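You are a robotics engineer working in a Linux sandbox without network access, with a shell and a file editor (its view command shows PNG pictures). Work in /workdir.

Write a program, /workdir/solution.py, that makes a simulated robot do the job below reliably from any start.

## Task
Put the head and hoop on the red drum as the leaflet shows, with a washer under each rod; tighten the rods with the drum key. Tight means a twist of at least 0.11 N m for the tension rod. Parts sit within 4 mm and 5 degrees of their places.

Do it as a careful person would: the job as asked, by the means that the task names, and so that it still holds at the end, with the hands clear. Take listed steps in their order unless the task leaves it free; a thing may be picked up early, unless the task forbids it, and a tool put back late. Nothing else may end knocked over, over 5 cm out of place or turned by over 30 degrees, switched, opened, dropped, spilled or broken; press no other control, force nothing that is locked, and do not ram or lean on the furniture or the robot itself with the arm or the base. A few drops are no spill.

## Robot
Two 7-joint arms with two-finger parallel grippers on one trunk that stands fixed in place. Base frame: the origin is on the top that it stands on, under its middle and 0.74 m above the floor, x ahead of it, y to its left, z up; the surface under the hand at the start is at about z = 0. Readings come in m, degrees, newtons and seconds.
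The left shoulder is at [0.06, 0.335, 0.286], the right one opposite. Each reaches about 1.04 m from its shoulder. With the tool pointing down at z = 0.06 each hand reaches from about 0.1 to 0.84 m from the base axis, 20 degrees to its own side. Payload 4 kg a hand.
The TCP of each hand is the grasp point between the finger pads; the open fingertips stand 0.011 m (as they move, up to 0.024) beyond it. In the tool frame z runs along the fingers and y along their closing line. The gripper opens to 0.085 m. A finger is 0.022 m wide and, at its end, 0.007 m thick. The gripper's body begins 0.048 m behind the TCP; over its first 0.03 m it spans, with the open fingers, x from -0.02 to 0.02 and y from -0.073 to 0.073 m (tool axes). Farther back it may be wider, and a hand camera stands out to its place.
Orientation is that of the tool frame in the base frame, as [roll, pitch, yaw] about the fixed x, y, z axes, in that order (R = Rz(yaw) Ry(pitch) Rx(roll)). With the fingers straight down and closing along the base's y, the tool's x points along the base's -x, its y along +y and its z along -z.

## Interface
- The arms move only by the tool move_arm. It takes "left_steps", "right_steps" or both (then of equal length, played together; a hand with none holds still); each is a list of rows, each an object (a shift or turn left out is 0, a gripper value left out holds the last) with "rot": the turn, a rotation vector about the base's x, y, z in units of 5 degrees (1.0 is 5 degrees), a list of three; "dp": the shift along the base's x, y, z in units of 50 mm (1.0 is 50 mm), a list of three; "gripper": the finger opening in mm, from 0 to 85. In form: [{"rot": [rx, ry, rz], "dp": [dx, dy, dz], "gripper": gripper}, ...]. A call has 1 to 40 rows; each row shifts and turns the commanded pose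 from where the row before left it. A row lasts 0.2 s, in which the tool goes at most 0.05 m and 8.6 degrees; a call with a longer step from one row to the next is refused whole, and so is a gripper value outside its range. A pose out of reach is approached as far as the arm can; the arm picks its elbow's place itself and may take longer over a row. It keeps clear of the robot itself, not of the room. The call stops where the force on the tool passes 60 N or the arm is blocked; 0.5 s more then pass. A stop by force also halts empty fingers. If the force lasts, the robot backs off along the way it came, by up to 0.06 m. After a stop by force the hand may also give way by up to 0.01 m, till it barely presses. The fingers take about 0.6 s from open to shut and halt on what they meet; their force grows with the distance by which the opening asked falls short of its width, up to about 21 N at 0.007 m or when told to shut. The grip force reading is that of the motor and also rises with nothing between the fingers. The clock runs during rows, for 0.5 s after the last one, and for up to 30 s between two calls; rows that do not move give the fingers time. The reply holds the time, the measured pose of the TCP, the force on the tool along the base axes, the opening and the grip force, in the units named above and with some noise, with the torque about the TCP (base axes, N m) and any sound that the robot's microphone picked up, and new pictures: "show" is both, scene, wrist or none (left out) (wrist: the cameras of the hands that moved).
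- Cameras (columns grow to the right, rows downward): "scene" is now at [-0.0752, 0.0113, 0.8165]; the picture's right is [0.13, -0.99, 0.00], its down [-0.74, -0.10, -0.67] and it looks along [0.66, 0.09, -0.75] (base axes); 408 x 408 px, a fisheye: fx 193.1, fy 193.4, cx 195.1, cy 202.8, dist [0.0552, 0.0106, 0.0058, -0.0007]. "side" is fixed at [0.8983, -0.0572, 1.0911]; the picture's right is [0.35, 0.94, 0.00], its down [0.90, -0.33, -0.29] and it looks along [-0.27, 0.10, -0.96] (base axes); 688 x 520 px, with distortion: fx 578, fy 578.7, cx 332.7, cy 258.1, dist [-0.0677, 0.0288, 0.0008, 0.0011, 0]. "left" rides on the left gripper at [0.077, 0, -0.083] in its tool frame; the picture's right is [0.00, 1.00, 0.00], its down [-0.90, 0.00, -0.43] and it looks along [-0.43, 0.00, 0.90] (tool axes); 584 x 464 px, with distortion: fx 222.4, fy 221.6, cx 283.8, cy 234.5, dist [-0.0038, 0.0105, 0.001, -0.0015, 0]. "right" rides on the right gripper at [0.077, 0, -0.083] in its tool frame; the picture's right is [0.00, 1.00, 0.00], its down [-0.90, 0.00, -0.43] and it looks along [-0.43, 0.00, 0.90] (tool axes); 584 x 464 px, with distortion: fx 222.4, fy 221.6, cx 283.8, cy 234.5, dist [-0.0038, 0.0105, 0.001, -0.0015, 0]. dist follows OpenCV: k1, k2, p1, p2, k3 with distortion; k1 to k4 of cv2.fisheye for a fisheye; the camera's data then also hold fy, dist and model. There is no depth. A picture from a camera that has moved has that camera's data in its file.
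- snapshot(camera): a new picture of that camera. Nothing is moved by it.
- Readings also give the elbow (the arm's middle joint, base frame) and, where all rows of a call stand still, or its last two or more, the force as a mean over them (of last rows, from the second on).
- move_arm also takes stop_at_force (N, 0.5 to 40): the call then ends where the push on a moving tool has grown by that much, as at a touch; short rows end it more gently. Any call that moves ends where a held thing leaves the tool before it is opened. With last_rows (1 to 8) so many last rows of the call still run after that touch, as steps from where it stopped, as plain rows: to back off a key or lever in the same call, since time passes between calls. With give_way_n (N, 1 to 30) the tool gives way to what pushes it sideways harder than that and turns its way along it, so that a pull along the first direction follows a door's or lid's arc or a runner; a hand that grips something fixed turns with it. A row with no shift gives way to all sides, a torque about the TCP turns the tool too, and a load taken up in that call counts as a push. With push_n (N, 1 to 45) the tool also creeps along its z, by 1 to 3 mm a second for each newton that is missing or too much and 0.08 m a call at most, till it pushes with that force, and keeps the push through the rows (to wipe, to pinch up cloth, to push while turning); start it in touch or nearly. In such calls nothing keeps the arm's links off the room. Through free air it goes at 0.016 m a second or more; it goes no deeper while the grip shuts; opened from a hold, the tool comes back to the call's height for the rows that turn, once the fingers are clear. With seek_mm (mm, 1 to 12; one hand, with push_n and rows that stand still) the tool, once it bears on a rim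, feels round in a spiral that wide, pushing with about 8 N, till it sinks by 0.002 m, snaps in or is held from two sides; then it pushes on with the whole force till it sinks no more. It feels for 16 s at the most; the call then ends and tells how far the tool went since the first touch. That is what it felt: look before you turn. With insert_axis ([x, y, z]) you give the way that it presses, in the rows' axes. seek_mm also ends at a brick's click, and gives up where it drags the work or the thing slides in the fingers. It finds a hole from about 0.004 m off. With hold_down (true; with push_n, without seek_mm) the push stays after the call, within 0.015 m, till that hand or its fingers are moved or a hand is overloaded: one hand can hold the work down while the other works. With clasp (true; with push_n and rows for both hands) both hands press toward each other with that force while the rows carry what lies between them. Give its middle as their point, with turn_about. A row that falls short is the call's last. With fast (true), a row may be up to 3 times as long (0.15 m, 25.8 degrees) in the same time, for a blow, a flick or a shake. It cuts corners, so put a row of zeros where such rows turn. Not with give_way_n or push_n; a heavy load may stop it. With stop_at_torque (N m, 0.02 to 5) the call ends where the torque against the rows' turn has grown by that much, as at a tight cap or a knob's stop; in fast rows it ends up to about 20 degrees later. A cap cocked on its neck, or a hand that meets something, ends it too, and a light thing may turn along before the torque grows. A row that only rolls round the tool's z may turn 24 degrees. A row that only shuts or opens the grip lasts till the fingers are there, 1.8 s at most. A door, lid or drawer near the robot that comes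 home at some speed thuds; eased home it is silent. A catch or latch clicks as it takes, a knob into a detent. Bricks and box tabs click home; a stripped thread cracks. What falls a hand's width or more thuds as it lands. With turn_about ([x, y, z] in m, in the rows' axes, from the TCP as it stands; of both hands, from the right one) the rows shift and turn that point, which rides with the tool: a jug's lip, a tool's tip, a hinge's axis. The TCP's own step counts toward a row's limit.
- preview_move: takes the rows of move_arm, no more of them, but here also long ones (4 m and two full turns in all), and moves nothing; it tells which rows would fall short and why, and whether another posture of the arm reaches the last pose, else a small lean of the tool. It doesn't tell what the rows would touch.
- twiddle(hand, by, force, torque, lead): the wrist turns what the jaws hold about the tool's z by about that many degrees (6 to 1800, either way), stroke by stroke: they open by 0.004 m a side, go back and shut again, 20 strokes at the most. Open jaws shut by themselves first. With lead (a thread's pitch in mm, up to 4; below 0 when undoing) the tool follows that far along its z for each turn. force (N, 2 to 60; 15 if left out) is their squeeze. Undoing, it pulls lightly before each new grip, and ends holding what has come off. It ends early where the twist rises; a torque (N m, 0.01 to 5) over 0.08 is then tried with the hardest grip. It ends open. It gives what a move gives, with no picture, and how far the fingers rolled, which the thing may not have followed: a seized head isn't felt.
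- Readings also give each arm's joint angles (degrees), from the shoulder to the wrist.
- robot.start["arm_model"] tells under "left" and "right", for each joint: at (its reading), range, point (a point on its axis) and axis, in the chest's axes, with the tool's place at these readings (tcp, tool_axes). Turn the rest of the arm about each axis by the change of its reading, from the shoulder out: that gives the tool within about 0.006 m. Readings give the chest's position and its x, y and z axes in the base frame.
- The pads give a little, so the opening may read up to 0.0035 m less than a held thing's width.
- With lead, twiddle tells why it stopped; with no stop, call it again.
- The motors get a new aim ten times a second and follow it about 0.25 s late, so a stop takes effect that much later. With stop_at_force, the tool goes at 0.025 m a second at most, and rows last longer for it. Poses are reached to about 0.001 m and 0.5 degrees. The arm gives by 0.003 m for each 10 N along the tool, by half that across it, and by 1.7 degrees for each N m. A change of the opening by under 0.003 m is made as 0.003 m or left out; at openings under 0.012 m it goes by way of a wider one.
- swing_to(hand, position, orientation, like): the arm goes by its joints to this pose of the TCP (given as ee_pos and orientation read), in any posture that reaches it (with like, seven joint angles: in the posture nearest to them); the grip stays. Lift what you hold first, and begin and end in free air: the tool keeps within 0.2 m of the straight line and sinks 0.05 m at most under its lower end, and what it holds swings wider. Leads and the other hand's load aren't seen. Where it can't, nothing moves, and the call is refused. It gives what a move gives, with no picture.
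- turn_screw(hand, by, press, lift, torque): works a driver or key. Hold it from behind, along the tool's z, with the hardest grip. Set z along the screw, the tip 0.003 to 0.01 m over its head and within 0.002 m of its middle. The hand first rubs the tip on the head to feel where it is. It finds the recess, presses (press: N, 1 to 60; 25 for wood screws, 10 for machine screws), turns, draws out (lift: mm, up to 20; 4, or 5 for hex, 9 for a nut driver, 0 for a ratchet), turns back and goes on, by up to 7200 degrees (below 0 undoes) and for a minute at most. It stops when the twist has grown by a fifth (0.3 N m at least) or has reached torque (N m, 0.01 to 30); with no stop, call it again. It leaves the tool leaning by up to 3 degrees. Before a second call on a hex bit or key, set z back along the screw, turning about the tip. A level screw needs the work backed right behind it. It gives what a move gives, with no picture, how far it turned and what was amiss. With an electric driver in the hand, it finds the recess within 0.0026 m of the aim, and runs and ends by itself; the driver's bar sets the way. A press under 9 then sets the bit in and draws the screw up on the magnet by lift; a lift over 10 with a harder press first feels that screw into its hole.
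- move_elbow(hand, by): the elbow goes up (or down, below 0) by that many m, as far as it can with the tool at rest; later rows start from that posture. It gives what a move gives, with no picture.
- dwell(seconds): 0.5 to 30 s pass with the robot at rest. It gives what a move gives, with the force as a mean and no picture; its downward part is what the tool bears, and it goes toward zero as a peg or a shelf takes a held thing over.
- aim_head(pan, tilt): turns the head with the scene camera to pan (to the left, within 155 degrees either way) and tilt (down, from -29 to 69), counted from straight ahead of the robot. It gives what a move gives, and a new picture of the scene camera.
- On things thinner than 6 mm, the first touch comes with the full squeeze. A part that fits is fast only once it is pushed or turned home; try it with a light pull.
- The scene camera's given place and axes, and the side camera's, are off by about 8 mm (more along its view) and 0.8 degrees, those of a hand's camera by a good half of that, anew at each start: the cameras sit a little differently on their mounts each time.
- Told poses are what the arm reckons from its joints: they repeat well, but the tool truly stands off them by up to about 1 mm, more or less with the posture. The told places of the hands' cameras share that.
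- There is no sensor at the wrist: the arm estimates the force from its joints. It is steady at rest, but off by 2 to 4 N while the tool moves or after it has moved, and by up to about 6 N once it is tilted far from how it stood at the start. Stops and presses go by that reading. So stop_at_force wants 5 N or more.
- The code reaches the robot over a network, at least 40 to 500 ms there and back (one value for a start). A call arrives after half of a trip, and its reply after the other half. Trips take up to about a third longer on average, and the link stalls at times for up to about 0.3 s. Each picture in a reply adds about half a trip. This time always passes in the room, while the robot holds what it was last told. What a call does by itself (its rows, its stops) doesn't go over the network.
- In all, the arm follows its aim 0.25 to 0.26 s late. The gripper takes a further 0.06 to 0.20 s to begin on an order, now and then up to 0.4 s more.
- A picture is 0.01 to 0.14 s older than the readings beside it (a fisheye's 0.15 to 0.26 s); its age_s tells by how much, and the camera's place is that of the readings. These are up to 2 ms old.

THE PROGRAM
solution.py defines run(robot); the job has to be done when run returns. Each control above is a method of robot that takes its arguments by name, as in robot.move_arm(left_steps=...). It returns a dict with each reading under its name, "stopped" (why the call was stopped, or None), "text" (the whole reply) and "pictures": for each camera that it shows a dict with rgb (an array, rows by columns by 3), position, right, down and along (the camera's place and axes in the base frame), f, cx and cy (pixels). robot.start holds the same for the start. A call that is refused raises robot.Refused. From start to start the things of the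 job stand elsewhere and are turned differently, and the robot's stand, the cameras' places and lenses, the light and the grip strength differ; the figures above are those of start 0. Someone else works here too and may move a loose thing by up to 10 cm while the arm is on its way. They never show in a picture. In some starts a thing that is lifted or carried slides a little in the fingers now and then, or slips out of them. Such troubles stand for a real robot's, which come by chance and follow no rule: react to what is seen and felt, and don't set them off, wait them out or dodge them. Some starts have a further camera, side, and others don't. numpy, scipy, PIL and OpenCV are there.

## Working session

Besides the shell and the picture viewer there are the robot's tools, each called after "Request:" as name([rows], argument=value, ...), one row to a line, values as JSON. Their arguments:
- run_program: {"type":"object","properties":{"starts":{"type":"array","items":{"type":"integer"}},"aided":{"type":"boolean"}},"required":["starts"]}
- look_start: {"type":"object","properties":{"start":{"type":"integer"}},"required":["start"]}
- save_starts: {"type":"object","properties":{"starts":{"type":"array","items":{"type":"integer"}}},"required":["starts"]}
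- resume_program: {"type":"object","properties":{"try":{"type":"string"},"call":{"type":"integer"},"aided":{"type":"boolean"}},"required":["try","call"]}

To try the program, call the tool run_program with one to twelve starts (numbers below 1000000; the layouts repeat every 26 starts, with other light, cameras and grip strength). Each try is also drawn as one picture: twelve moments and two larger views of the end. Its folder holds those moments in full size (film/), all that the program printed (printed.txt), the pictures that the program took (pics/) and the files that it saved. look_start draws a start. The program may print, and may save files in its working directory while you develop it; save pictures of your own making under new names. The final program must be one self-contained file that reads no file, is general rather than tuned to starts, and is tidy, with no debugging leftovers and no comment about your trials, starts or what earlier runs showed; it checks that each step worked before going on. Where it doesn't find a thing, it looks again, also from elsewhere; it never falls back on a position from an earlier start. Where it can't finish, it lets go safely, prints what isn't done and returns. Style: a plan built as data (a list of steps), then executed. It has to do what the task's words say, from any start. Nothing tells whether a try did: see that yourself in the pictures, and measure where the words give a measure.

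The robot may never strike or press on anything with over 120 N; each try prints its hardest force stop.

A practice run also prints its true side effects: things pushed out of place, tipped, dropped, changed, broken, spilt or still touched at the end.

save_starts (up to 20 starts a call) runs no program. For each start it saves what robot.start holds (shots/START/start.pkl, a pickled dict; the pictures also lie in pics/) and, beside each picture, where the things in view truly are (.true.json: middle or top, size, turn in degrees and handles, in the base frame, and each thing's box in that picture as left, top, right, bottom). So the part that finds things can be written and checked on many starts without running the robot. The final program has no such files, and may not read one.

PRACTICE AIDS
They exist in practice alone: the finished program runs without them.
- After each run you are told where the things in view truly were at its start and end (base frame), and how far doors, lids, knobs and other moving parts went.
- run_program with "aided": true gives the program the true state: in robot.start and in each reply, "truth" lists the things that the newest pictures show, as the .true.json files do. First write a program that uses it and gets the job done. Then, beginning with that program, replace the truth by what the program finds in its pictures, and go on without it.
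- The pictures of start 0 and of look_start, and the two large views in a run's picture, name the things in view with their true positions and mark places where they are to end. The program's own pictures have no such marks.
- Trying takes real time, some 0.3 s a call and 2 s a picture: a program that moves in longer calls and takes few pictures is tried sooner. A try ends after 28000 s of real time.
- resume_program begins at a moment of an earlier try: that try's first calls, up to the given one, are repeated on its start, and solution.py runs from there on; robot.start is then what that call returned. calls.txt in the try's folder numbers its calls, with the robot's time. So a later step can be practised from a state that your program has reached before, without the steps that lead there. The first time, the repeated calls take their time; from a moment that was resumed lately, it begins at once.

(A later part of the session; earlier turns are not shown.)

Request:
run_program(starts=[8,9,10,11,12,13,14,17,18,19,20,21], aided=true)

```text
start 8: the program ran to its end; ended at 1245 s after 588 calls; force stops 0; side effects: none; picture: runs/040_start8/film.png
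truly, at the start (base frame, m): drum shell middle [0.509, 0.024, 0.05], turned -14.0 degrees; drum head middle [0.56, -0.295, 0.069], turned 90.0 degrees; drum hoop middle [0.569, 0.328, 0.015], turned -83.0 degrees; sleeved washer middle [0.694, -0.17, 0.033], turned 90.0 degrees; sleeved washer middle [0.694, -0.132, 0.033], turned 90.0 degrees; sleeved washer middle [0.694, -0.094, 0.033], turned 91.0 degrees; sleeved washer middle [0.694, -0.056, 0.033], turned 90.0 degrees; tension rod middle [0.694, -0.018, 0.03], turned 90.0 degrees; tension rod middle [0.694, 0.02, 0.03], turned 90.0 degrees; tension rod middle [0.694, 0.058, 0.03], turned 90.0 degrees; tension rod middle [0.694, 0.096, 0.03], turned 90.0 degrees; leaflet middle [0.241, -0.016, 0.133], turned 97.0 degrees; drum key middle [0.694, 0.145, 0.05], turned -180.0 degrees
truly, at the end (base frame, m): drum shell middle [0.509, 0.025, 0.05], turned -14.0 degrees; drum head middle [0.509, 0.026, 0.093], turned 90.0 degrees; drum hoop middle [0.509, 0.026, 0.098], turned -104.0 degrees; sleeved washer middle [0.614, 0.087, 0.097], turned 121.0 degrees; sleeved washer middle [0.448, 0.13, 0.097], turned -152.0 degrees; sleeved washer middle [0.404, -0.037, 0.097], turned -153.0 degrees; sleeved washer middle [0.571, -0.079, 0.097], turned -59.0 degrees; tension rod middle [0.614, 0.087, 0.083], turned 72.0 degrees; tension rod middle [0.447, 0.13, 0.083], turned 148.0 degrees; tension rod middle [0.404, -0.037, 0.083], turned -114.0 degrees; tension rod middle [0.571, -0.08, 0.083], turned -25.0 degrees; yellow patch lead middle [0.415, 0.532, 0.004]; microphone barrel middle [0.34, -0.63, 0.052], turned -90.0 degrees; yellow patch plug middle [0.276, 0.508, 0.008], turned -90.0 degrees; yellow patch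 plug middle [0.276, 0.556, 0.008], turned -90.0 degrees; green patch lead middle [0.415, 0.625, 0.004]

start 9: the program ran to its end; ended at 1134 s after 596 calls; force stops 0; side effects: none; picture: runs/040_start9/film.png
truly, at the start (base frame, m): drum shell middle [0.505, -0.049, 0.05], turned -173.0 degrees; drum head middle [0.56, -0.295, 0.069], turned 90.0 degrees; drum hoop middle [0.522, 0.266, 0.015], turned -86.0 degrees; sleeved washer middle [0.694, -0.17, 0.033], turned 90.0 degrees; sleeved washer middle [0.694, -0.132, 0.033], turned 90.0 degrees; sleeved washer middle [0.694, -0.094, 0.033], turned 90.0 degrees; sleeved washer middle [0.694, -0.056, 0.033], turned 90.0 degrees; tension rod middle [0.694, -0.018, 0.03], turned 90.0 degrees; tension rod middle [0.694, 0.02, 0.03], turned 90.0 degrees; tension rod middle [0.694, 0.058, 0.03], turned 90.0 degrees; tension rod middle [0.694, 0.096, 0.03], turned 90.0 degrees; drum key middle [0.694, 0.145, 0.05], turned -180.0 degrees; leaflet middle [0.195, 0.001, 0.133], turned 84.0 degrees; yellow patch lead middle [0.415, 0.532, 0.004]; yellow patch plug middle [0.276, 0.508, 0.008], turned -90.0 degrees
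truly, at the end (base frame, m): drum shell middle [0.503, -0.05, 0.05], turned -173.0 degrees; drum head middle [0.503, -0.05, 0.093], turned 74.0 degrees; drum hoop middle [0.503, -0.049, 0.098], turned -83.0 degrees; sleeved washer middle [0.579, 0.046, 0.097], turned 143.0 degrees; sleeved washer middle [0.407, 0.025, 0.097], turned -128.0 degrees; sleeved washer middle [0.428, -0.146, 0.097], turned -38.0 degrees; sleeved washer middle [0.599, -0.125, 0.097], turned -39.0 degrees; tension rod middle [0.579, 0.046, 0.083], turned -180.0 degrees; tension rod middle [0.407, 0.025, 0.083], turned -89.0 degrees; tension rod middle [0.428, -0.146, 0.083], turned -2.0 degrees; tension rod middle [0.599, -0.125, 0.083], turned 16.0 degrees; yellow patch lead middle [0.415, 0.532, 0.004]; microphone barrel middle [0.34, -0.63, 0.052], turned -90.0 degrees; yellow patch plug middle [0.276, 0.508, 0.008], turned -90.0 degrees; green patch lead middle [0.415, 0.625, 0.004]; yellow patch plug middle [0.276, 0.556, 0.008], turned -90.0 degrees
tighten rod 2: the key is no longer in the fingers
tighten rod 2: the key is no longer in the fingers
tighten rod 2: the key is no longer in the fingers
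tighten rod 2: the key is no longer in the fingers
Not done: tighten rod 2; tighten rod 1; tighten rod 3; put the key back; move the hands clear

start 10: the program ran to its end; ended at 1247 s after 596 calls; force stops 0; side effects: none; picture: runs/040_start10/film.png
truly, at the start (base frame, m): drum shell middle [0.506, -0.01, 0.05], turned -132.0 degrees; drum head middle [0.56, -0.295, 0.069], turned 90.0 degrees; drum hoop middle [0.554, 0.332, 0.015], turned -139.0 degrees; sleeved washer middle [0.695, -0.17, 0.033], turned 92.0 degrees; sleeved washer middle [0.694, -0.132, 0.033], turned 90.0 degrees; sleeved washer middle [0.694, -0.094, 0.033], turned 90.0 degrees; sleeved washer middle [0.694, -0.056, 0.033], turned 90.0 degrees; tension rod middle [0.694, -0.018, 0.03], turned 90.0 degrees; tension rod middle [0.694, 0.02, 0.03], turned 90.0 degrees; tension rod middle [0.694, 0.058, 0.03], turned 90.0 degrees; tension rod middle [0.694, 0.096, 0.03], turned 90.0 degrees; leaflet middle [0.215, 0.039, 0.133], turned 82.0 degrees; drum key middle [0.694, 0.145, 0.05], turned -180.0 degrees; yellow patch plug middle [0.276, 0.508, 0.008], turned -90.0 degrees; yellow patch lead middle [0.415, 0.532, 0.004]; yellow patch plug middle [0.276, 0.556, 0.008], turned -90.0 degrees
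truly, at the end (base frame, m): drum shell middle [0.505, -0.009, 0.05], turned -132.0 degrees; drum head middle [0.505, -0.008, 0.093], turned 89.0 degrees; drum hoop middle [0.505, -0.008, 0.098], turned -132.0 degrees; sleeved washer middle [0.627, -0.003, 0.097], turned 107.0 degrees; sleeved washer middle [0.499, 0.113, 0.097], turned -179.0 degrees; sleeved washer middle [0.384, -0.015, 0.097], turned -178.0 degrees; sleeved washer middle [0.511, -0.131, 0.097], turned -88.0 degrees; tension rod middle [0.627, -0.003, 0.083], turned 44.0 degrees; tension rod middle [0.499, 0.113, 0.083], turned 141.0 degrees; tension rod middle [0.383, -0.014, 0.083], turned -130.0 degrees; tension rod middle [0.511, -0.13, 0.083], turned -44.0 degrees; yellow patch lead middle [0.415, 0.532, 0.004]; microphone barrel middle [0.34, -0.63, 0.052], turned -90.0 degrees; yellow patch plug middle [0.276, 0.508, 0.008], turned -90.0 degrees; yellow patch plug middle [0.276, 0.556, 0.008], turned -90.0 degrees; green patch lead middle [0.415, 0.625, 0.004]
put rod 3 into its lug: the rod is no longer in the fingers

start 11: the program ran to its end; ended at 847 s after 439 calls; force stops 0; side effects: none; picture: runs/040_start11/film.png
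truly, at the start (base frame, m): drum shell middle [0.506, -0.027, 0.05], turned -25.0 degrees; drum head middle [0.56, -0.295, 0.069], turned 90.0 degrees; drum hoop middle [0.5, 0.294, 0.015], turned 18.0 degrees; sleeved washer middle [0.694, -0.17, 0.033], turned 90.0 degrees; sleeved washer middle [0.694, -0.132, 0.033], turned 90.0 degrees; sleeved washer middle [0.694, -0.094, 0.033], turned 90.0 degrees; sleeved washer middle [0.694, -0.056, 0.033], turned 90.0 degrees; tension rod middle [0.694, -0.018, 0.03], turned 90.0 degrees; tension rod middle [0.694, 0.02, 0.03], turned 90.0 degrees; tension rod middle [0.694, 0.058, 0.03], turned 90.0 degrees; tension rod middle [0.694, 0.096, 0.03], turned 90.0 degrees; leaflet middle [0.205, -0.015, 0.133], turned 98.0 degrees; drum key middle [0.694, 0.145, 0.05], turned -180.0 degrees; yellow patch plug middle [0.276, 0.508, 0.008], turned -90.0 degrees; yellow patch lead middle [0.415, 0.532, 0.004]
truly, at the end (base frame, m): drum shell middle [0.503, -0.026, 0.05], turned -24.0 degrees; drum head middle [0.503, -0.026, 0.093], turned 91.0 degrees; drum hoop middle [0.503, -0.026, 0.098], turned 66.0 degrees; sleeved washer middle [0.617, 0.019, 0.097], turned 115.0 degrees; sleeved washer middle [0.459, 0.088, 0.097], turned -159.0 degrees; sleeved washer middle [0.39, -0.07, 0.097], turned -157.0 degrees; sleeved washer middle [0.548, -0.14, 0.097], turned -69.0 degrees; tension rod middle [0.617, 0.018, 0.083], turned 149.0 degrees; tension rod middle [0.459, 0.088, 0.083], turned -123.0 degrees; tension rod middle [0.39, -0.07, 0.09], turned -69.0 degrees; tension rod middle [0.548, -0.14, 0.09], turned 21.0 degrees; yellow patch lead middle [0.415, 0.532, 0.004]; microphone barrel middle [0.34, -0.63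, 0.052], turned -90.0 degrees; yellow patch plug middle [0.276, 0.508, 0.008], turned -90.0 degrees; yellow patch plug middle [0.276, 0.556, 0.008], turned -90.0 degrees; green patch lead middle [0.415, 0.625, 0.004]
put the hoop on the head: the hoop is no longer where it was
run rod 3 down: the key is no longer in the fingers
run rod 3 down: the key is no longer in the fingers
run rod 3 down: the key is no longer in the fingers
run rod 3 down: the key is no longer in the fingers
Not done: run rod 3 down; run rod 4 down; tighten rod 4; tighten rod 2; tighten rod 1; tighten rod 3; put the key back; move the hands clear

start 12: the program ran to its end; ended at 375 s after 165 calls; force stops 0; side effects: none; picture: runs/040_start12/film.png
truly, at the start (base frame, m): drum shell middle [0.516, -0.043, 0.05], turned 109.0 degrees; drum head middle [0.56, -0.295, 0.069], turned 90.0 degrees; drum hoop middle [0.525, 0.253, 0.015], turned -172.0 degrees; sleeved washer middle [0.694, -0.17, 0.033], turned 90.0 degrees; sleeved washer middle [0.694, -0.132, 0.033], turned 90.0 degrees; sleeved washer middle [0.694, -0.094, 0.033], turned 90.0 degrees; sleeved washer middle [0.694, -0.056, 0.033], turned 90.0 degrees; tension rod middle [0.694, -0.018, 0.03], turned 90.0 degrees; tension rod middle [0.694, 0.02, 0.03], turned 90.0 degrees; tension rod middle [0.694, 0.058, 0.03], turned 90.0 degrees; tension rod middle [0.694, 0.096, 0.03], turned 90.0 degrees; leaflet middle [0.207, -0.041, 0.133], turned 95.0 degrees
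truly, at the end (base frame, m): drum shell middle [0.516, -0.043, 0.05], turned 109.0 degrees; drum head middle [0.564, -0.29, 0.069], turned 89.0 degrees; drum hoop middle [0.525, 0.253, 0.015], turned -172.0 degrees; sleeved washer middle [0.694, -0.17, 0.033], turned 90.0 degrees; sleeved washer middle [0.694, -0.132, 0.033], turned 90.0 degrees; sleeved washer middle [0.694, -0.094, 0.033], turned 90.0 degrees; sleeved washer middle [0.694, -0.056, 0.033], turned 90.0 degrees; tension rod middle [0.694, -0.018, 0.03], turned 90.0 degrees; tension rod middle [0.694, 0.02, 0.03], turned 90.0 degrees; tension rod middle [0.694, 0.058, 0.03], turned 90.0 degrees; tension rod middle [0.694, 0.096, 0.03], turned 90.0 degrees; yellow patch lead middle [0.415, 0.532, 0.004]; microphone barrel middle [0.34, -0.63, 0.052], turned -90.0 degrees; yellow patch plug middle [0.276, 0.508, 0.008], turned -90.0 degrees; yellow patch plug middle [0.276, 0.556, 0.008], turned -90.0 degrees; green patch lead middle [0.415, 0.625, 0.004]
put the head on the shell: the head is not seen between the hands
put the head on the shell: the head is not seen between the hands
put the head on the shell: the head is not seen between the hands
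put the head on the shell: the head is not seen between the hands
Not done: put the head on the shell; measure the left camera; put the hoop on the head; put washer 1 on its ear; put washer 2 on its ear; put washer 3 on its ear; put washer 4 on its ear; put rod 1 into its lug; put rod 2 into its lug; put rod 3 into its lug; put rod 4 into its lug; run rod 1 down; run rod 2 down; run rod 3 down; run rod 4 down; tighten rod 4; tighten rod 2; tighten rod 1; tighten rod 3; put the key back; move the hands clear

start 13: the program ran to its end; ended at 1132 s after 572 calls; force stops 0; side effects: none; picture: runs/040_start13/film.png
truly, at the start (base frame, m): drum shell middle [0.502, -0.019, 0.05], turned 83.0 degrees; drum head middle [0.56, -0.295, 0.069], turned 90.0 degrees; drum hoop middle [0.521, 0.366, 0.015], turned -173.0 degrees; sleeved washer middle [0.694, -0.17, 0.033], turned 90.0 degrees; sleeved washer middle [0.694, -0.132, 0.033], turned 90.0 degrees; sleeved washer middle [0.694, -0.094, 0.033], turned 90.0 degrees; sleeved washer middle [0.694, -0.056, 0.033], turned 90.0 degrees; tension rod middle [0.694, -0.018, 0.03], turned 90.0 degrees; tension rod middle [0.694, 0.02, 0.03], turned 90.0 degrees; tension rod middle [0.694, 0.058, 0.03], turned 90.0 degrees; tension rod middle [0.694, 0.096, 0.03], turned 90.0 degrees; leaflet middle [0.227, -0.021, 0.133], turned 81.0 degrees; drum key middle [0.694, 0.145, 0.05], turned -180.0 degrees; yellow patch lead middle [0.415, 0.532, 0.004]; yellow patch plug middle [0.276, 0.508, 0.008], turned -90.0 degrees
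truly, at the end (base frame, m): drum shell middle [0.499, -0.016, 0.05], turned 82.0 degrees; drum head middle [0.499, -0.015, 0.093], turned 89.0 degrees; drum hoop middle [0.499, -0.015, 0.098], turned 172.0 degrees; sleeved washer middle [0.597, 0.057, 0.097], turned 126.0 degrees; sleeved washer middle [0.427, 0.082, 0.097], turned -146.0 degrees; sleeved washer middle [0.401, -0.088, 0.097], turned -144.0 degrees; sleeved washer middle [0.572, -0.114, 0.097], turned -55.0 degrees; tension rod middle [0.597, 0.057, 0.083], turned 79.0 degrees; tension rod middle [0.427, 0.082, 0.083], turned 169.0 degrees; tension rod middle [0.401, -0.089, 0.083], turned -106.0 degrees; tension rod middle [0.572, -0.114, 0.083], turned -15.0 degrees; yellow patch lead middle [0.415, 0.532, 0.004]; microphone barrel middle [0.34, -0.63, 0.052], turned -90.0 degrees; yellow patch plug middle [0.276, 0.508, 0.008], turned -90.0 degrees; green patch lead middle [0.415, 0.625, 0.004]; yellow patch plug middle [0.276, 0.556, 0.008], turned -90.0 degrees

start 14: the program ran to its end; ended at 487 s after 266 calls; force stops 0; side effects: none; picture: runs/040_start14/film.png
truly, at the start (base frame, m): drum shell middle [0.502, 0.027, 0.05], turned 63.0 degrees; drum head middle [0.56, -0.295, 0.069], turned 90.0 degrees; drum hoop middle [0.559, 0.332, 0.015], turned 176.0 degrees; sleeved washer middle [0.694, -0.17, 0.033], turned 90.0 degrees; sleeved washer middle [0.694, -0.132, 0.033], turned 90.0 degrees; sleeved washer middle [0.694, -0.094, 0.033], turned 90.0 degrees; sleeved washer middle [0.694, -0.056, 0.033], turned 90.0 degrees; tension rod middle [0.694, -0.018, 0.03], turned 90.0 degrees; tension rod middle [0.694, 0.02, 0.03], turned 90.0 degrees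; tension rod middle [0.694, 0.058, 0.03], turned 90.0 degrees; tension rod middle [0.694, 0.096, 0.03], turned 90.0 degrees; leaflet middle [0.227, -0.042, 0.133], turned 92.0 degrees; drum key middle [0.694, 0.145, 0.05], turned -180.0 degrees
truly, at the end (base frame, m): drum shell middle [0.501, 0.027, 0.05], turned 63.0 degrees; drum head middle [0.5, 0.028, 0.093], turned 90.0 degrees; drum hoop middle [0.5, 0.028, 0.098], turned -118.0 degrees; sleeved washer middle [0.617, 0.065, 0.097], turned 111.0 degrees; sleeved washer middle [0.463, 0.145, 0.097], turned -161.0 degrees; sleeved washer middle [0.384, -0.008, 0.097], turned -162.0 degrees; sleeved washer middle [0.537, -0.089, 0.097], turned -72.0 degrees; tension rod middle [0.618, 0.065, 0.09], turned 107.0 degrees; tension rod middle [0.694, 0.02, 0.03], turned 53.0 degrees; tension rod middle [0.694, 0.058, 0.03], turned 90.0 degrees; tension rod middle [0.694, 0.096, 0.03], turned 90.0 degrees; yellow patch lead middle [0.415, 0.532, 0.004]; microphone barrel middle [0.34, -0.63, 0.052], turned -90.0 degrees; yellow patch plug middle [0.276, 0.508, 0.008], turned -90.0 degrees; yellow patch plug middle [0.276, 0.556, 0.008], turned -90.0 degrees; green patch lead middle [0.415, 0.625, 0.004]
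put rod 2 into its lug: the left hand was stopped on its way (stopped in row 4 (left hand): the held thing left the tool; the commanded pose is now the measured one)
put rod 2 into its lug: the rod is no longer in the fingers
put rod 2 into its lug: the rod is no longer in the fingers
put rod 2 into its lug: the rod is no longer in the fingers
Not done: put rod 2 into its lug; put rod 3 into its lug; put rod 4 into its lug; run rod 1 down; run rod 2 down; run rod 3 down; run rod 4 down; tighten rod 4; tighten rod 2; tighten rod 1; tighten rod 3; put the key back; move the hands clear

start 17: the program ran to its end; ended at 1015 s after 440 calls; force stops 0; side effects: none; picture: runs/040_start17/film.png
truly, at the start (base frame, m): drum shell middle [0.488, -0.042, 0.05], turned 174.0 degrees; drum head middle [0.56, -0.295, 0.069], turned 90.0 degrees; drum hoop middle [0.517, 0.357, 0.015], turned -5.0 degrees; sleeved washer middle [0.694, -0.17, 0.033], turned 90.0 degrees; sleeved washer middle [0.694, -0.132, 0.033], turned 90.0 degrees; sleeved washer middle [0.694, -0.094, 0.033], turned 90.0 degrees; sleeved washer middle [0.694, -0.056, 0.033], turned 90.0 degrees; tension rod middle [0.694, -0.018, 0.03], turned 90.0 degrees; tension rod middle [0.694, 0.02, 0.03], turned 90.0 degrees; tension rod middle [0.694, 0.058, 0.03], turned 90.0 degrees; tension rod middle [0.694, 0.096, 0.03], turned 90.0 degrees; leaflet middle [0.236, -0.01, 0.133], turned 83.0 degrees; drum key middle [0.694, 0.145, 0.05], turned -180.0 degrees
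truly, at the end (base frame, m): drum shell middle [0.489, -0.041, 0.05], turned 174.0 degrees; drum head middle [0.489, -0.04, 0.093], turned 75.0 degrees; drum hoop middle [0.488, -0.041, 0.098], turned -6.0 degrees; sleeved washer middle [0.583, 0.036, 0.097], turned 129.0 degrees; sleeved washer middle [0.412, 0.054, 0.097], turned -132.0 degrees; sleeved washer middle [0.394, -0.118, 0.097], turned -140.0 degrees; sleeved washer middle [0.565, -0.136, 0.097], turned -51.0 degrees; tension rod middle [0.583, 0.036, 0.083], turned 170.0 degrees; tension rod middle [0.412, 0.054, 0.083], turned -103.0 degrees; tension rod middle [0.394, -0.118, 0.09], turned -51.0 degrees; tension rod middle [0.565, -0.136, 0.09], turned 39.0 degrees; yellow patch lead middle [0.415, 0.532, 0.004]; microphone barrel middle [0.34, -0.63, 0.052], turned -90.0 degrees; yellow patch plug middle [0.276, 0.508, 0.008], turned -90.0 degrees; drum key middle [0.394, -0.118, 0.132], turned 129.0 degrees; yellow patch plug middle [0.276, 0.556, 0.008], turned -90.0 degrees
put rod 1 into its lug: the rod is no longer in the fingers
run rod 3 down: the key is no longer in the fingers
run rod 3 down: the key is no longer in the fingers
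run rod 3 down: the key is no longer in the fingers
run rod 3 down: the key is no longer in the fingers
Not done: run rod 3 down; run rod 4 down; tighten rod 4; tighten rod 2; tighten rod 1; tighten rod 3; put the key back; move the hands clear

start 18: the program ran to its end; ended at 1254 s after 554 calls; force stops 0; side effects: none; picture: runs/040_start18/film.png
truly, at the start (base frame, m): drum shell middle [0.524, -0.066, 0.05], turned -178.0 degrees; drum head middle [0.56, -0.295, 0.069], turned 90.0 degrees; drum hoop middle [0.554, 0.322, 0.015], turned -155.0 degrees; sleeved washer middle [0.694, -0.17, 0.033], turned 90.0 degrees; sleeved washer middle [0.694, -0.132, 0.033], turned 90.0 degrees; sleeved washer middle [0.694, -0.094, 0.033], turned 90.0 degrees; sleeved washer middle [0.694, -0.056, 0.033], turned 90.0 degrees; tension rod middle [0.694, -0.018, 0.03], turned 90.0 degrees; tension rod middle [0.694, 0.02, 0.03], turned 90.0 degrees; tension rod middle [0.694, 0.058, 0.03], turned 90.0 degrees; tension rod middle [0.694, 0.096, 0.03], turned 90.0 degrees; leaflet middle [0.221, -0.022, 0.133], turned 102.0 degrees; drum key middle [0.694, 0.145, 0.05], turned -180.0 degrees
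truly, at the end (base frame, m): drum shell middle [0.523, -0.066, 0.05], turned 179.0 degrees; drum head middle [0.523, -0.066, 0.093], turned 72.0 degrees; drum hoop middle [0.522, -0.067, 0.098], turned 179.0 degrees; sleeved washer middle [0.61, 0.019, 0.097], turned 134.0 degrees; sleeved washer middle [0.437, 0.021, 0.097], turned -136.0 degrees; sleeved washer middle [0.435, -0.152, 0.097], turned -46.0 degrees; sleeved washer middle [0.608, -0.154, 0.097], turned 43.0 degrees; tension rod middle [0.61, 0.019, 0.083], turned 174.0 degrees; tension rod middle [0.438, 0.021, 0.083], turned -96.0 degrees; tension rod middle [0.436, -0.152, 0.083], turned -7.0 degrees; tension rod middle [0.608, -0.154, 0.083], turned -13.0 degrees; yellow patch lead middle [0.415, 0.532, 0.004]; microphone barrel middle [0.34, -0.63, 0.052], turned -90.0 degrees; yellow patch plug middle [0.276, 0.508, 0.008], turned -90.0 degrees; drum key middle [0.362, 0.25, 0.007], turned 112.0 degrees; yellow patch plug middle [0.276, 0.556, 0.008], turned -90.0 degrees
put the hoop on the head: the hoop is no longer where it was
tighten rod 2: the key is no longer in the fingers
tighten rod 2: the key is no longer in the fingers
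tighten rod 2: the key is no longer in the fingers
tighten rod 2: the key is no longer in the fingers
Not done: tighten rod 2; tighten rod 1; tighten rod 3; put the key back; move the hands clear

start 19: the program ran to its end; ended at 1227 s after 624 calls; force stops 0; side effects: none; picture: runs/040_start19/film.png
truly, at the start (base frame, m): drum shell middle [0.522, 0.005, 0.05], turned -165.0 degrees; drum head middle [0.56, -0.295, 0.069], turned 90.0 degrees; drum hoop middle [0.551, 0.362, 0.015], turned 178.0 degrees; sleeved washer middle [0.694, -0.17, 0.033], turned 90.0 degrees; sleeved washer middle [0.694, -0.132, 0.033], turned 90.0 degrees; sleeved washer middle [0.694, -0.094, 0.033], turned 90.0 degrees; sleeved washer middle [0.694, -0.056, 0.033], turned 90.0 degrees; tension rod middle [0.694, -0.018, 0.03], turned 90.0 degrees; tension rod middle [0.694, 0.02, 0.03], turned 90.0 degrees; tension rod middle [0.694, 0.058, 0.03], turned 90.0 degrees; tension rod middle [0.694, 0.096, 0.03], turned 90.0 degrees; leaflet middle [0.211, 0.016, 0.133], turned 95.0 degrees; drum key middle [0.694, 0.145, 0.05], turned -180.0 degrees; yellow patch plug middle [0.276, 0.508, 0.008], turned -90.0 degrees; yellow patch lead middle [0.415, 0.532, 0.004]
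truly, at the end (base frame, m): drum shell middle [0.521, 0.007, 0.05], turned -165.0 degrees; drum head middle [0.52, 0.007, 0.093], turned 90.0 degrees; drum hoop middle [0.521, 0.006, 0.098], turned -165.0 degrees; sleeved washer middle [0.582, 0.112, 0.097], turned 154.0 degrees; sleeved washer middle [0.415, 0.067, 0.097], turned -162.0 degrees; sleeved washer middle [0.461, -0.099, 0.097], turned -121.0 degrees; sleeved washer middle [0.627, -0.054, 0.097], turned -21.0 degrees; tension rod middle [0.581, 0.113, 0.083], turned 104.0 degrees; tension rod middle [0.415, 0.067, 0.083], turned -163.0 degrees; tension rod middle [0.461, -0.099, 0.083], turned -78.0 degrees; tension rod middle [0.627, -0.054, 0.083], turned 6.0 degrees; yellow patch lead middle [0.415, 0.532, 0.004]; microphone barrel middle [0.34, -0.63, 0.052], turned -90.0 degrees; yellow patch plug middle [0.276, 0.508, 0.008], turned -90.0 degrees; yellow patch plug middle [0.276, 0.556, 0.008], turned -90.0 degrees; green patch lead middle [0.415, 0.625, 0.004]
put the hoop on the head: the hoop is no longer where it was

start 20: the program ran to its end; ended at 1115 s after 506 calls; force stops 0; side effects: none; picture: runs/040_start20/film.png
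truly, at the start (base frame, m): drum shell middle [0.491, 0.075, 0.05], turned 171.0 degrees; drum head middle [0.56, -0.295, 0.069], turned 90.0 degrees; drum hoop middle [0.463, 0.367, 0.015], turned -93.0 degrees; sleeved washer middle [0.694, -0.17, 0.033], turned 90.0 degrees; sleeved washer middle [0.694, -0.132, 0.033], turned 90.0 degrees; sleeved washer middle [0.694, -0.094, 0.033], turned 90.0 degrees; sleeved washer middle [0.694, -0.056, 0.033], turned 90.0 degrees; tension rod middle [0.694, -0.018, 0.03], turned 90.0 degrees; tension rod middle [0.694, 0.02, 0.03], turned 90.0 degrees; tension rod middle [0.694, 0.058, 0.03], turned 90.0 degrees; tension rod middle [0.694, 0.096, 0.03], turned 90.0 degrees; leaflet middle [0.263, -0.073, 0.133], turned 90.0 degrees; drum key middle [0.694, 0.145, 0.05], turned -180.0 degrees
truly, at the end (base frame, m): drum shell middle [0.489, 0.075, 0.05], turned 171.0 degrees; drum head middle [0.489, 0.076, 0.093], turned 90.0 degrees; drum hoop middle [0.489, 0.076, 0.098], turned -10.0 degrees; sleeved washer middle [0.589, 0.147, 0.097], turned 125.0 degrees; sleeved washer middle [0.418, 0.175, 0.097], turned -144.0 degrees; sleeved washer middle [0.39, 0.005, 0.097], turned -145.0 degrees; sleeved washer middle [0.56, -0.023, 0.097], turned -55.0 degrees; tension rod middle [0.589, 0.147, 0.083], turned 164.0 degrees; tension rod middle [0.39, 0.004, 0.083], turned -14.0 degrees; tension rod middle [0.561, -0.024, 0.083], turned -20.0 degrees; yellow patch lead middle [0.415, 0.532, 0.004]; microphone barrel middle [0.34, -0.63, 0.052], turned -90.0 degrees; yellow patch plug middle [0.276, 0.508, 0.008], turned -90.0 degrees; yellow patch plug middle [0.276, 0.556, 0.008], turned -90.0 degrees; green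 patch lead middle [0.415, 0.625, 0.004]; green patch plug middle [0.276, 0.601, 0.008], turned -90.0 degrees
tighten rod 2: the left hand was stopped on its way (stopped in row 7 (left hand): the held thing left the tool; the commanded pose is now the measured one)
tighten rod 2: the key is no longer in the fingers
tighten rod 2: the key is no longer in the fingers
tighten rod 2: the key is no longer in the fingers
Not done: tighten rod 2; tighten rod 1; tighten rod 3; put the key back; move the hands clear

start 21: the program ran to its end; ended at 1162 s after 579 calls; force stops 0; side effects: none; picture: runs/040_start21/film.png
truly, at the start (base frame, m): drum shell middle [0.524, 0.02, 0.05], turned 90.0 degrees; drum head middle [0.56, -0.295, 0.069], turned 90.0 degrees; drum hoop middle [0.485, 0.352, 0.015], turned 5.0 degrees; sleeved washer middle [0.694, -0.17, 0.033], turned 90.0 degrees; sleeved washer middle [0.694, -0.132, 0.033], turned 90.0 degrees; sleeved washer middle [0.694, -0.094, 0.033], turned 90.0 degrees; sleeved washer middle [0.694, -0.056, 0.033], turned 90.0 degrees; tension rod middle [0.694, 0.02, 0.03], turned 90.0 degrees; tension rod middle [0.694, 0.058, 0.03], turned 90.0 degrees; tension rod middle [0.694, 0.096, 0.03], turned 90.0 degrees; leaflet middle [0.233, -0.022, 0.133], turned 90.0 degrees; drum key middle [0.694, 0.145, 0.05], turned -180.0 degrees; yellow patch plug middle [0.276, 0.508, 0.008], turned -90.0 degrees; yellow patch lead middle [0.415, 0.532, 0.004]
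truly, at the end (base frame, m): drum shell middle [0.526, 0.019, 0.05], turned 90.0 degrees; drum head middle [0.525, 0.018, 0.093], turned 90.0 degrees; drum hoop middle [0.526, 0.019, 0.098], turned -1.0 degrees; sleeved washer middle [0.613, 0.105, 0.097], turned 134.0 degrees; sleeved washer middle [0.44, 0.106, 0.097], turned -136.0 degrees; sleeved washer middle [0.439, -0.066, 0.097], turned -136.0 degrees; sleeved washer middle [0.611, -0.068, 0.097], turned -45.0 degrees; tension rod middle [0.439, -0.067, 0.083], turned -93.0 degrees; tension rod middle [0.612, -0.068, 0.083], turned -13.0 degrees; yellow patch lead middle [0.415, 0.532, 0.004]; microphone barrel middle [0.34, -0.63, 0.052], turned -90.0 degrees; yellow patch plug middle [0.276, 0.508, 0.008], turned -90.0 degrees; green patch lead middle [0.415, 0.625, 0.004]; yellow patch plug middle [0.276, 0.556, 0.008], turned -90.0 degrees; green patch plug middle [0.276, 0.601, 0.008], turned -90.0 degrees; green patch plug middle [0.276, 0.649, 0.008], turned -90.0 degrees
```

```bash
cd /workdir && cat src/d_find.py src/e_job.py
```

```text
# ---------------------------------------------------------------- finding the large things

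RING = arc(HEAD_RING, 0.0, 120)
HEAD = np.vstack([arc(HEAD_RADIUS, 0.0, 40), arc(HEAD_RADIUS, 0.008, 40)])
SHELL = np.vstack([arc(*edge, 72) for edge in SHELL_RIM])
HOOP = np.vstack([arc(*edge) for edge in (HOOP_LIP, HOOP_INNER_TOP, HOOP_INNER_FOOT)])
LUG = np.vstack([arc(radius, LUG_TOP, count, centre=(LUG_CIRCLE, 0.0)) for radius, count in ((LUG_RADIUS, 24), (LUG_MOUTH, 16))])
EAR = np.vstack([arc(EAR_HOLE, EAR_TOP, 20, centre=(LUG_CIRCLE, 0.0)),
                 arc(EAR_ROUND, EAR_TOP, 14, -60, 60, (LUG_CIRCLE, 0.0)),
                 *(segment((0.1280, 0.0087 * s, EAR_TOP), (0.1130, 0.0180 * s, EAR_TOP), 10) for s in (1, -1))])
LEAFLET = np.vstack([segment(a, b, 24) for a, b in zip(LEAFLET_FACE, np.roll(LEAFLET_FACE, 1, 0))])
RACK = np.vstack([*(segment((x, -0.015, RACK_TOP), (x, KEY_SLOT + 0.015, RACK_TOP), 30) for x in (-RACK_HALF, RACK_HALF)),
                  *(segment((-RACK_HALF, y, RACK_TOP), (RACK_HALF, y, RACK_TOP), 8) for y in RACK_ENDS),
                  *(arc(WASHER_RADIUS, RACK_TOP + WASHER_TALL, 12, centre=(0.0, k * RACK_PITCH)) for k in range(4))])
WORKPLACE = (0.52, 0.0), (0.26, 0.52)


@dataclass
class Spot:
    """Where a thing stands: the middle of its foot, its turn, and its tilt as a level rotation vector."""
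    at: np.ndarray
    yaw: float = 0.0
    tilt: tuple = (0.0, 0.0)

    def put(self, outline):
        return placed(outline, self.at, self.yaw, self.tilt)


def ring_points(view, guess, reach):
    """The head's printed ring in one view: its middle, and the pixels found on it with their normals."""
    grey = view.log.mean(2)
    darker = np.clip(cv2.GaussianBlur(grey, (0, 0), 3.0) - cv2.GaussianBlur(grey, (0, 0), 1.0), -0.03, 0.03)
    origins = np.vstack([grid(guess, reach, 0.0015, guess[2] + lift) for lift in np.arange(-3, 4) * 0.004])
    centre = origins[sample(darker * view.open_sight, view.project(RING[::3, :3] + origins[:, None])).sum(1).argmax()]
    values = np.r_[centre, 0.0, 0.0]
    for width in (6.0, 2.5):
        pixels, normals, good = view.dark_line(placed(RING, values[:3], 0.0, values[3:]), width)
        if good.sum() < 30:
            return None

        def misses(trial):
            return ((view.project(placed(RING, trial[:3], 0.0, trial[3:])[:, :3]) - pixels) * normals).sum(1)[good]
        values = least_squares(lambda trial: np.r_[misses(trial), 0.1 * trial[3:]], values,
                               loss="cauchy", f_scale=width / 10, x_scale=[1e-3] * 3 + [1.0] * 2).x
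    seen = view.sees(placed(RING, values[:3])[:, :3]).sum()
    good[good] = abs(misses(values)) < 0.4
    if good.sum() < max(30, 0.7 * seen):
        return None
    return values[:3], pixels[good], normals[good], RING[good, :3]


def find_ring(view, guess, reach=0.012):
    found = ring_points(view, guess, reach)
    return None if found is None else found[0]


def solve_mount(views, ring):
    """How the camera really sits on its hand, from views of the ring; also the ring's middle."""
    seen = [(view, *found) for view in views if (found := ring_points(view, ring, 0.025))]
    if len(seen) < len(views) - 1:
        raise Trouble("the ring on the head was not seen")

    def misses(values):
        parts = [values[:3] / 0.02, values[3:6] / 0.04]
        for view, _, pixels, normals, points in seen:
            view.remount(values[:6])
            parts.append(((view.project(points + level(values[6:], ring[2])) - pixels) * normals).sum(1))
        return np.concatenate(parts)
    result = least_squares(misses, np.r_[np.zeros(6), ring[:2]], loss="soft_l1", f_scale=0.3, x_scale=1e-3)
    if np.sqrt(np.mean(result.fun ** 2)) > 0.45:
        raise Trouble("the views of the ring disagree")
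    return result.x[:6], level(result.x[6:], ring[2])


def find_round(views, outline, origins, accept, least):
    """The best place for a round outline that `accept(view, place)` agrees with."""
    found = []
    for origin in search(views, outline[::3], origins, 2.0, 6):
        shift, match = fit(views, lambda values, view: placed(outline, origin + level(values)), (0, 0), (0.002, 0.002))
        place = origin + level(shift)
        seen = max(view.sees(outline[:, :3] + place).mean() for view in views)
        if match > least and seen > 0.5 and any(accept(view, place) for view in views):
            found.append((match, place))
    return max(found, key=lambda pair: pair[0])[1] if found else None


def find_head(view, z, region=WORKPLACE):
    """The middle of the ring on a head whose foot is at about this height."""
    def has_ring(view, place):
        return find_ring(view, place + HEAD_TALL * UP) is not None
    place = find_round([view], HEAD, grid(*region, 0.004, z), has_ring, 0.1)
    return None if place is None else find_ring(view, place + HEAD_TALL * UP)


def find_shell(views, region=WORKPLACE):
    def wooden(view, place):
        rim = arc(SHELL_RADIUS - 0.004, SHELL_TOP - 0.001)[:, :3] + place
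        red, _, blue = view.colours(rim[view.sees(rim)]).T
        return len(red) > 30 and np.mean(red > 1.15 * blue) > 0.8
    return find_round(views, SHELL, grid(*region, 0.004), wooden, 0.3)


def find_turn(views, spot, outline, discs, yaws):
    """The turn, among `yaws`, at which four like outlines round a centre meet edges; also the match."""
    four = np.vstack([placed(outline, np.zeros(3), 90 * k) for k in range(4)])

    def model(values, view):
        return unhidden(placed(four, spot.at, values[0], spot.tilt), view, spot.at, discs)
    scores = [sum(view.edges(model([yaw], view), 1.0).sum() for view in views) for yaw in yaws]
    (yaw,), match = fit(views, model, [yaws[int(np.argmax(scores))]], [0.4], (0.7,))
    return yaw, match


def find_lugs(views, centre, discs=((SHELL_RADIUS, SHELL_TOP - 0.003),), yaws=np.arange(0, 90, 0.5)):
    yaw, match = find_turn(views, Spot(level(centre)), LUG, discs, yaws)
    return yaw if match > 0.2 else None


def fit_hoop(views, guess, blurs=(1.5, 0.7)):
    """A hoop's place and tilt, from near a guess; also the match."""
    values, match = fit(views, lambda values, view: placed(HOOP, values[:3], 0.0, values[3:]),
                        np.r_[guess.at, guess.tilt], (0.001, 0.001, 0.001, 0.5, 0.5), blurs)
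    return Spot(values[:3], guess.yaw, tuple(values[3:])), match


def refit_hoop(views, guess, reach, slant):
    """The hoop, up to `reach` from a guess and tilted by up to `slant` more; None if it is not there."""
    origins = np.vstack([grid(guess.at, reach, 0.003, guess.at[2] + lift) for lift in (-0.005, 0.0, 0.005)])
    tilts = grid(guess.tilt, slant, 4.0)[:, :2]
    guesses = [Spot(search(views, placed(HOOP[::3], np.zeros(3), 0.0, tilt), origins, 2.5)[0], guess.yaw, tilt) for tilt in tilts]
    guesses.sort(key=lambda spot: -agreement(views, lambda view: spot.put(HOOP), 2.5))
    hoop, match = max((fit_hoop(views, spot, (2.5, 1.5, 0.7)) for spot in guesses[:3]), key=lambda pair: pair[1])
    return hoop if match > 0.5 else None


def resting_hoop(views, guess):
    """A hoop that rests near a place: lying level at that height, or else caught and tilted."""
    origin, = search(views, HOOP, grid(guess, 0.006, 0.001, guess[2]), 1.0)
    shift, match = fit(views, lambda values, view: placed(HOOP, origin + level(values)), (0, 0), (0.001, 0.001), (0.7,))
    return Spot(origin + level(shift)) if match > 0.5 else refit_hoop(views, Spot(guess), 0.009, 8.0)


def find_ears(views, hoop, yaws=np.arange(0, 90, 0.5), least=0.2):
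    yaw, match = find_turn(views, hoop, EAR, [(HOOP_LIP[0], hoop.at[2] + HOOP_LIP[1])], yaws)
    return yaw if match > least else None


def find_flat_hoop(views, origins):
    return find_round(views, HOOP, origins, lambda view, place: True, 0.3)


def find_hoop(views, drum):
    """The middle of a hoop that lies on the table, or else on the drum."""
    on_table = grid(*WORKPLACE, 0.004)
    on_table = on_table[np.linalg.norm(on_table[:, :2] - drum[:2], axis=1) > 0.19]
    place = find_flat_hoop(views, on_table)
    return find_flat_hoop(views, grid(drum, 0.03, 0.003, HOOP_SEAT + 0.005)) if place is None else place


def find_straight(views, outline, region, yaws, step, least):
    """Place and turn of a thing with straight edges that stands on the table."""
    def model(values, view):
        return placed(outline, level(values), values[2])
    tries = [fit(views, model, np.r_[origin[:2], yaw], (0.002, 0.002, 0.5), (2.5, 1.0))
             for yaw in yaws for origin in search(views, placed(outline[::2], np.zeros(3), yaw), grid(*region, step), 3.0, 2)]
    values, match = max(tries, key=lambda pair: sum(view.edges(model(pair[0], view), 1.0).sum() for view in views))
    return Spot(level(values), values[2]) if match > least else None


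def find_leaflet(views):
    return find_straight(views, LEAFLET, ((0.32, 0.0), (0.16, 0.26)), np.arange(-21, 22, 3), 0.008, 0.3)


def find_rack(views):
    """The rack, by the place of its first washer."""
    return find_straight(views, RACK, ((0.62, -0.16), (0.16, 0.16)), np.arange(-8, 9, 2), 0.004, 0.3)


# ---------------------------------------------------------------- what is known of the workplace

class Job:
    """The robot and what it has found out so far."""

    def __init__(self, robot):
        self.rig = Rig(robot)
        self.left, self.right = self.rig.hands
        self.leaflet = self.rack = self.drum = self.head = None
        self.ring = None  # the middle of the ring on the head, once the head is on the shell
        self.clasp = self.held = None
        self.drum_shape = [(SHELL_RADIUS, SHELL_TOP)]
        self.lug_top = LUG_TOP
        self.washers, self.rods = {}, {}
        self.key, self.key_on, self.key_flip = None, None, 0.0

    def station(self, index):
        """Heading of a lug from the drum's middle."""
        return self.drum.yaw + 90 * index

    def lug(self, index, z=0.0):
        return level(self.drum.at, z) + LUG_CIRCLE * heading(self.station(index))

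    def slot(self, along):
        """A place on the rack's middle line, measured from the first washer."""
        return self.rack.at + along * heading(self.rack.yaw + 90)

    def clearance(self, points, drum=True, rack=True):
        """The least distance of these points from the things that must not be bumped."""
        face = self.leaflet.put(np.hstack([LEAFLET_FACE, LEAFLET_FACE]))[:, :3]
        width, slope = face[1] - face[0], face[3] - face[0]
        axes = np.array([width / norm(width), slope / norm(slope), np.cross(width, slope) / norm(np.cross(width, slope))]).T
        gaps = [from_box(points, face.mean(0), axes, np.array([norm(width), norm(slope), 0.0]) / 2)]
        if drum:
            gaps += [from_post(points, self.drum.at, radius, top) for radius, top in self.drum_shape]
            gaps += [from_post(points, self.lug(k), EAR_ROUND, self.lug_top) for k in range(4)]
        if rack:
            gaps += [from_post(points, self.slot(along), RACK_HALF + 0.004, RACK_TOP + (0.04 if along > 0.14 else 0.008))
                     for along in np.arange(*RACK_ENDS, 0.015)]
        return float(np.min(gaps))

    def alone(self, hand):
        """This hand, with the other one out of its way."""
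        for other in self.rig.hands:
            if other is not hand:
                other.park()
        return hand

    def nearest(self, pose):
        return max(self.rig.hands, key=lambda hand: hand.spare_reach(pose))


def seek(hand, stations, finder, what):
    """Look from one station after another until the finder has a result."""
    views = []
    for pose in stations:
        views.append(hand.look_from(pose, min(pose.at[2], 0.3)))
        found = finder(views[-2:])
        if found is not None:
            return found
    raise Trouble(f"{what} was not found")


def overviews(hand, first_y):
    """High viewpoints over the workplace, beginning near a given side of it."""
    ys = sorted((-0.22, 0.0, 0.22), key=lambda y: abs(y - first_y))
    return [viewpoint((x, y, z), side * -hand.outward) for x, z, side in ((0.46, 0.44, 20), (0.42, 0.46, 75))
            for y in ys if y * hand.outward > -0.1]


def above(centre, hand, z, count=3):
    """Viewpoints straight over a round thing, with the fingers on different sides."""
    away = bearing(centre - hand.shoulder)
    return [viewpoint(level(centre, z) - 0.015 * heading(away + a), away + a) for a in (35, -45, 0)[:count]]


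def around(centre, hand):
    """Viewpoints over the drum's edge, from which its lugs show beside the head."""
    away = bearing(centre - hand.shoulder)
    return [viewpoint(level(centre, 0.32) + 0.11 * heading(away + a), away + a / 3) for a in (90, 180, -90)]


def calibrate(hand, ring):
    """Measure how the camera sits on its hand by turning it over the head's ring; give the ring's middle."""
    away = bearing(ring - hand.shoulder)
    stations = [(100, 0.10, 0.0), (0, 0.10, 0.0), (-100, 0.10, 0.0), (-100, 0.045, 0.0), (0, 0.045, 0.0),
                (0, 0.07, -0.06), (100, 0.045, 0.0), (100, 0.07, -0.06), (100, 0.07, 0.03)]
    views = [hand.look_from(Pose(ring + up * UP + out * heading(away + a), tool_axes(away + a)), CRUISE if k == 0 else 0.0, WIDE_OPEN)
             for k, (a, up, out) in enumerate(stations)]
    hand.mount, ring = solve_mount(views, ring)
    return ring


def locate_head(job):
    def on_stand(views):
        return find_head(views[-1], HEAD_ON_STAND)
    job.head = Spot(level(seek(job.alone(job.right), overviews(job.right, -0.22), on_stand, "the head"), HEAD_ON_STAND))


def measure_right_camera(job):
    job.head.at = calibrate(job.alone(job.right), job.head.at + HEAD_TALL * UP) - HEAD_TALL * UP


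def locate_furnishings(job):
    hand = job.alone(job.right)
    stations = [viewpoint(eye, side) for eye, side in (((0.42, -0.16, 0.46), 80), ((0.42, 0.10, 0.46), 70),
                                                       ((0.50, 0.0, 0.44), 20), ((0.38, -0.05, 0.46), 100))]

    def both(views):
        found = (find_leaflet(views), find_rack(views), find_shell(views)) if len(views) > 1 else (None,)
        return None if any(thing is None for thing in found) else found
    job.leaflet, job.rack, shell = seek(hand, stations, both, "the leaflet, the rack or the shell")
    job.drum = Spot(shell)


def locate_shell(job):
    """The bare shell and its lugs, from straight above; if it is no longer there, look for it."""
    hand = job.alone(job.right)
    for _ in range(3):
        views = [hand.look_from(pose, CRUISE, WIDE_OPEN) for pose in above(job.drum.at, hand, 0.335, 2)]
        centre = find_shell(views, (job.drum.at, 0.016))
        yaw = None if centre is None else find_lugs(views, centre)
        if yaw is not None:
            job.drum, job.ring = Spot(centre, yaw), level(centre, HEAD_SEAT + HEAD_TALL)
            return
        job.drum = Spot(seek(hand, overviews(hand, 0.0), find_shell, "the shell"))
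    raise Trouble("the shell's lugs were not found")


def locate_drum(job, hand):
    """The drum with the head on it, looked for anew; what stands on it has moved with it."""
    ring = seek(hand, overviews(hand, job.drum.at[1]), lambda views: find_head(views[-1], HEAD_SEAT, (job.drum.at, 0.16)), "the drum")
    views = [hand.look_from(pose, CRUISE) for pose in above(ring, hand, 0.335, 2)]
    rings = [found for view in views if (found := find_ring(view, level(ring, job.ring[2]))) is not None]
    if not rings:
        raise Trouble("the drum is no longer where it was")
    centre, yaws = level(np.mean(rings, 0)), job.drum.yaw + np.arange(-45, 45, 0.5)
    if norm(centre - level(job.ring)) < 0.003:
        return
    if job.lug_top == EAR_SEAT:
        yaw = find_ears(views, Spot(centre + HOOP_SEAT * UP), yaws, 0.06)
    else:
        yaw = find_lugs(views + [hand.look_from(pose, CRUISE) for pose in around(centre, hand)], centre, job.drum_shape, yaws)
    if yaw is None:
        raise Trouble("the drum's lugs were not found")
    for part in [*job.washers.values(), *job.rods.values(), *[job.key] * (job.key_on is not None)]:
        part.at, part.yaw = centre + turn((yaw - job.drum.yaw) * UP) @ (part.at - job.drum.at), part.yaw + yaw - job.drum.yaw
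    job.drum, job.ring = Spot(centre, yaw), level(centre, job.ring[2])
```

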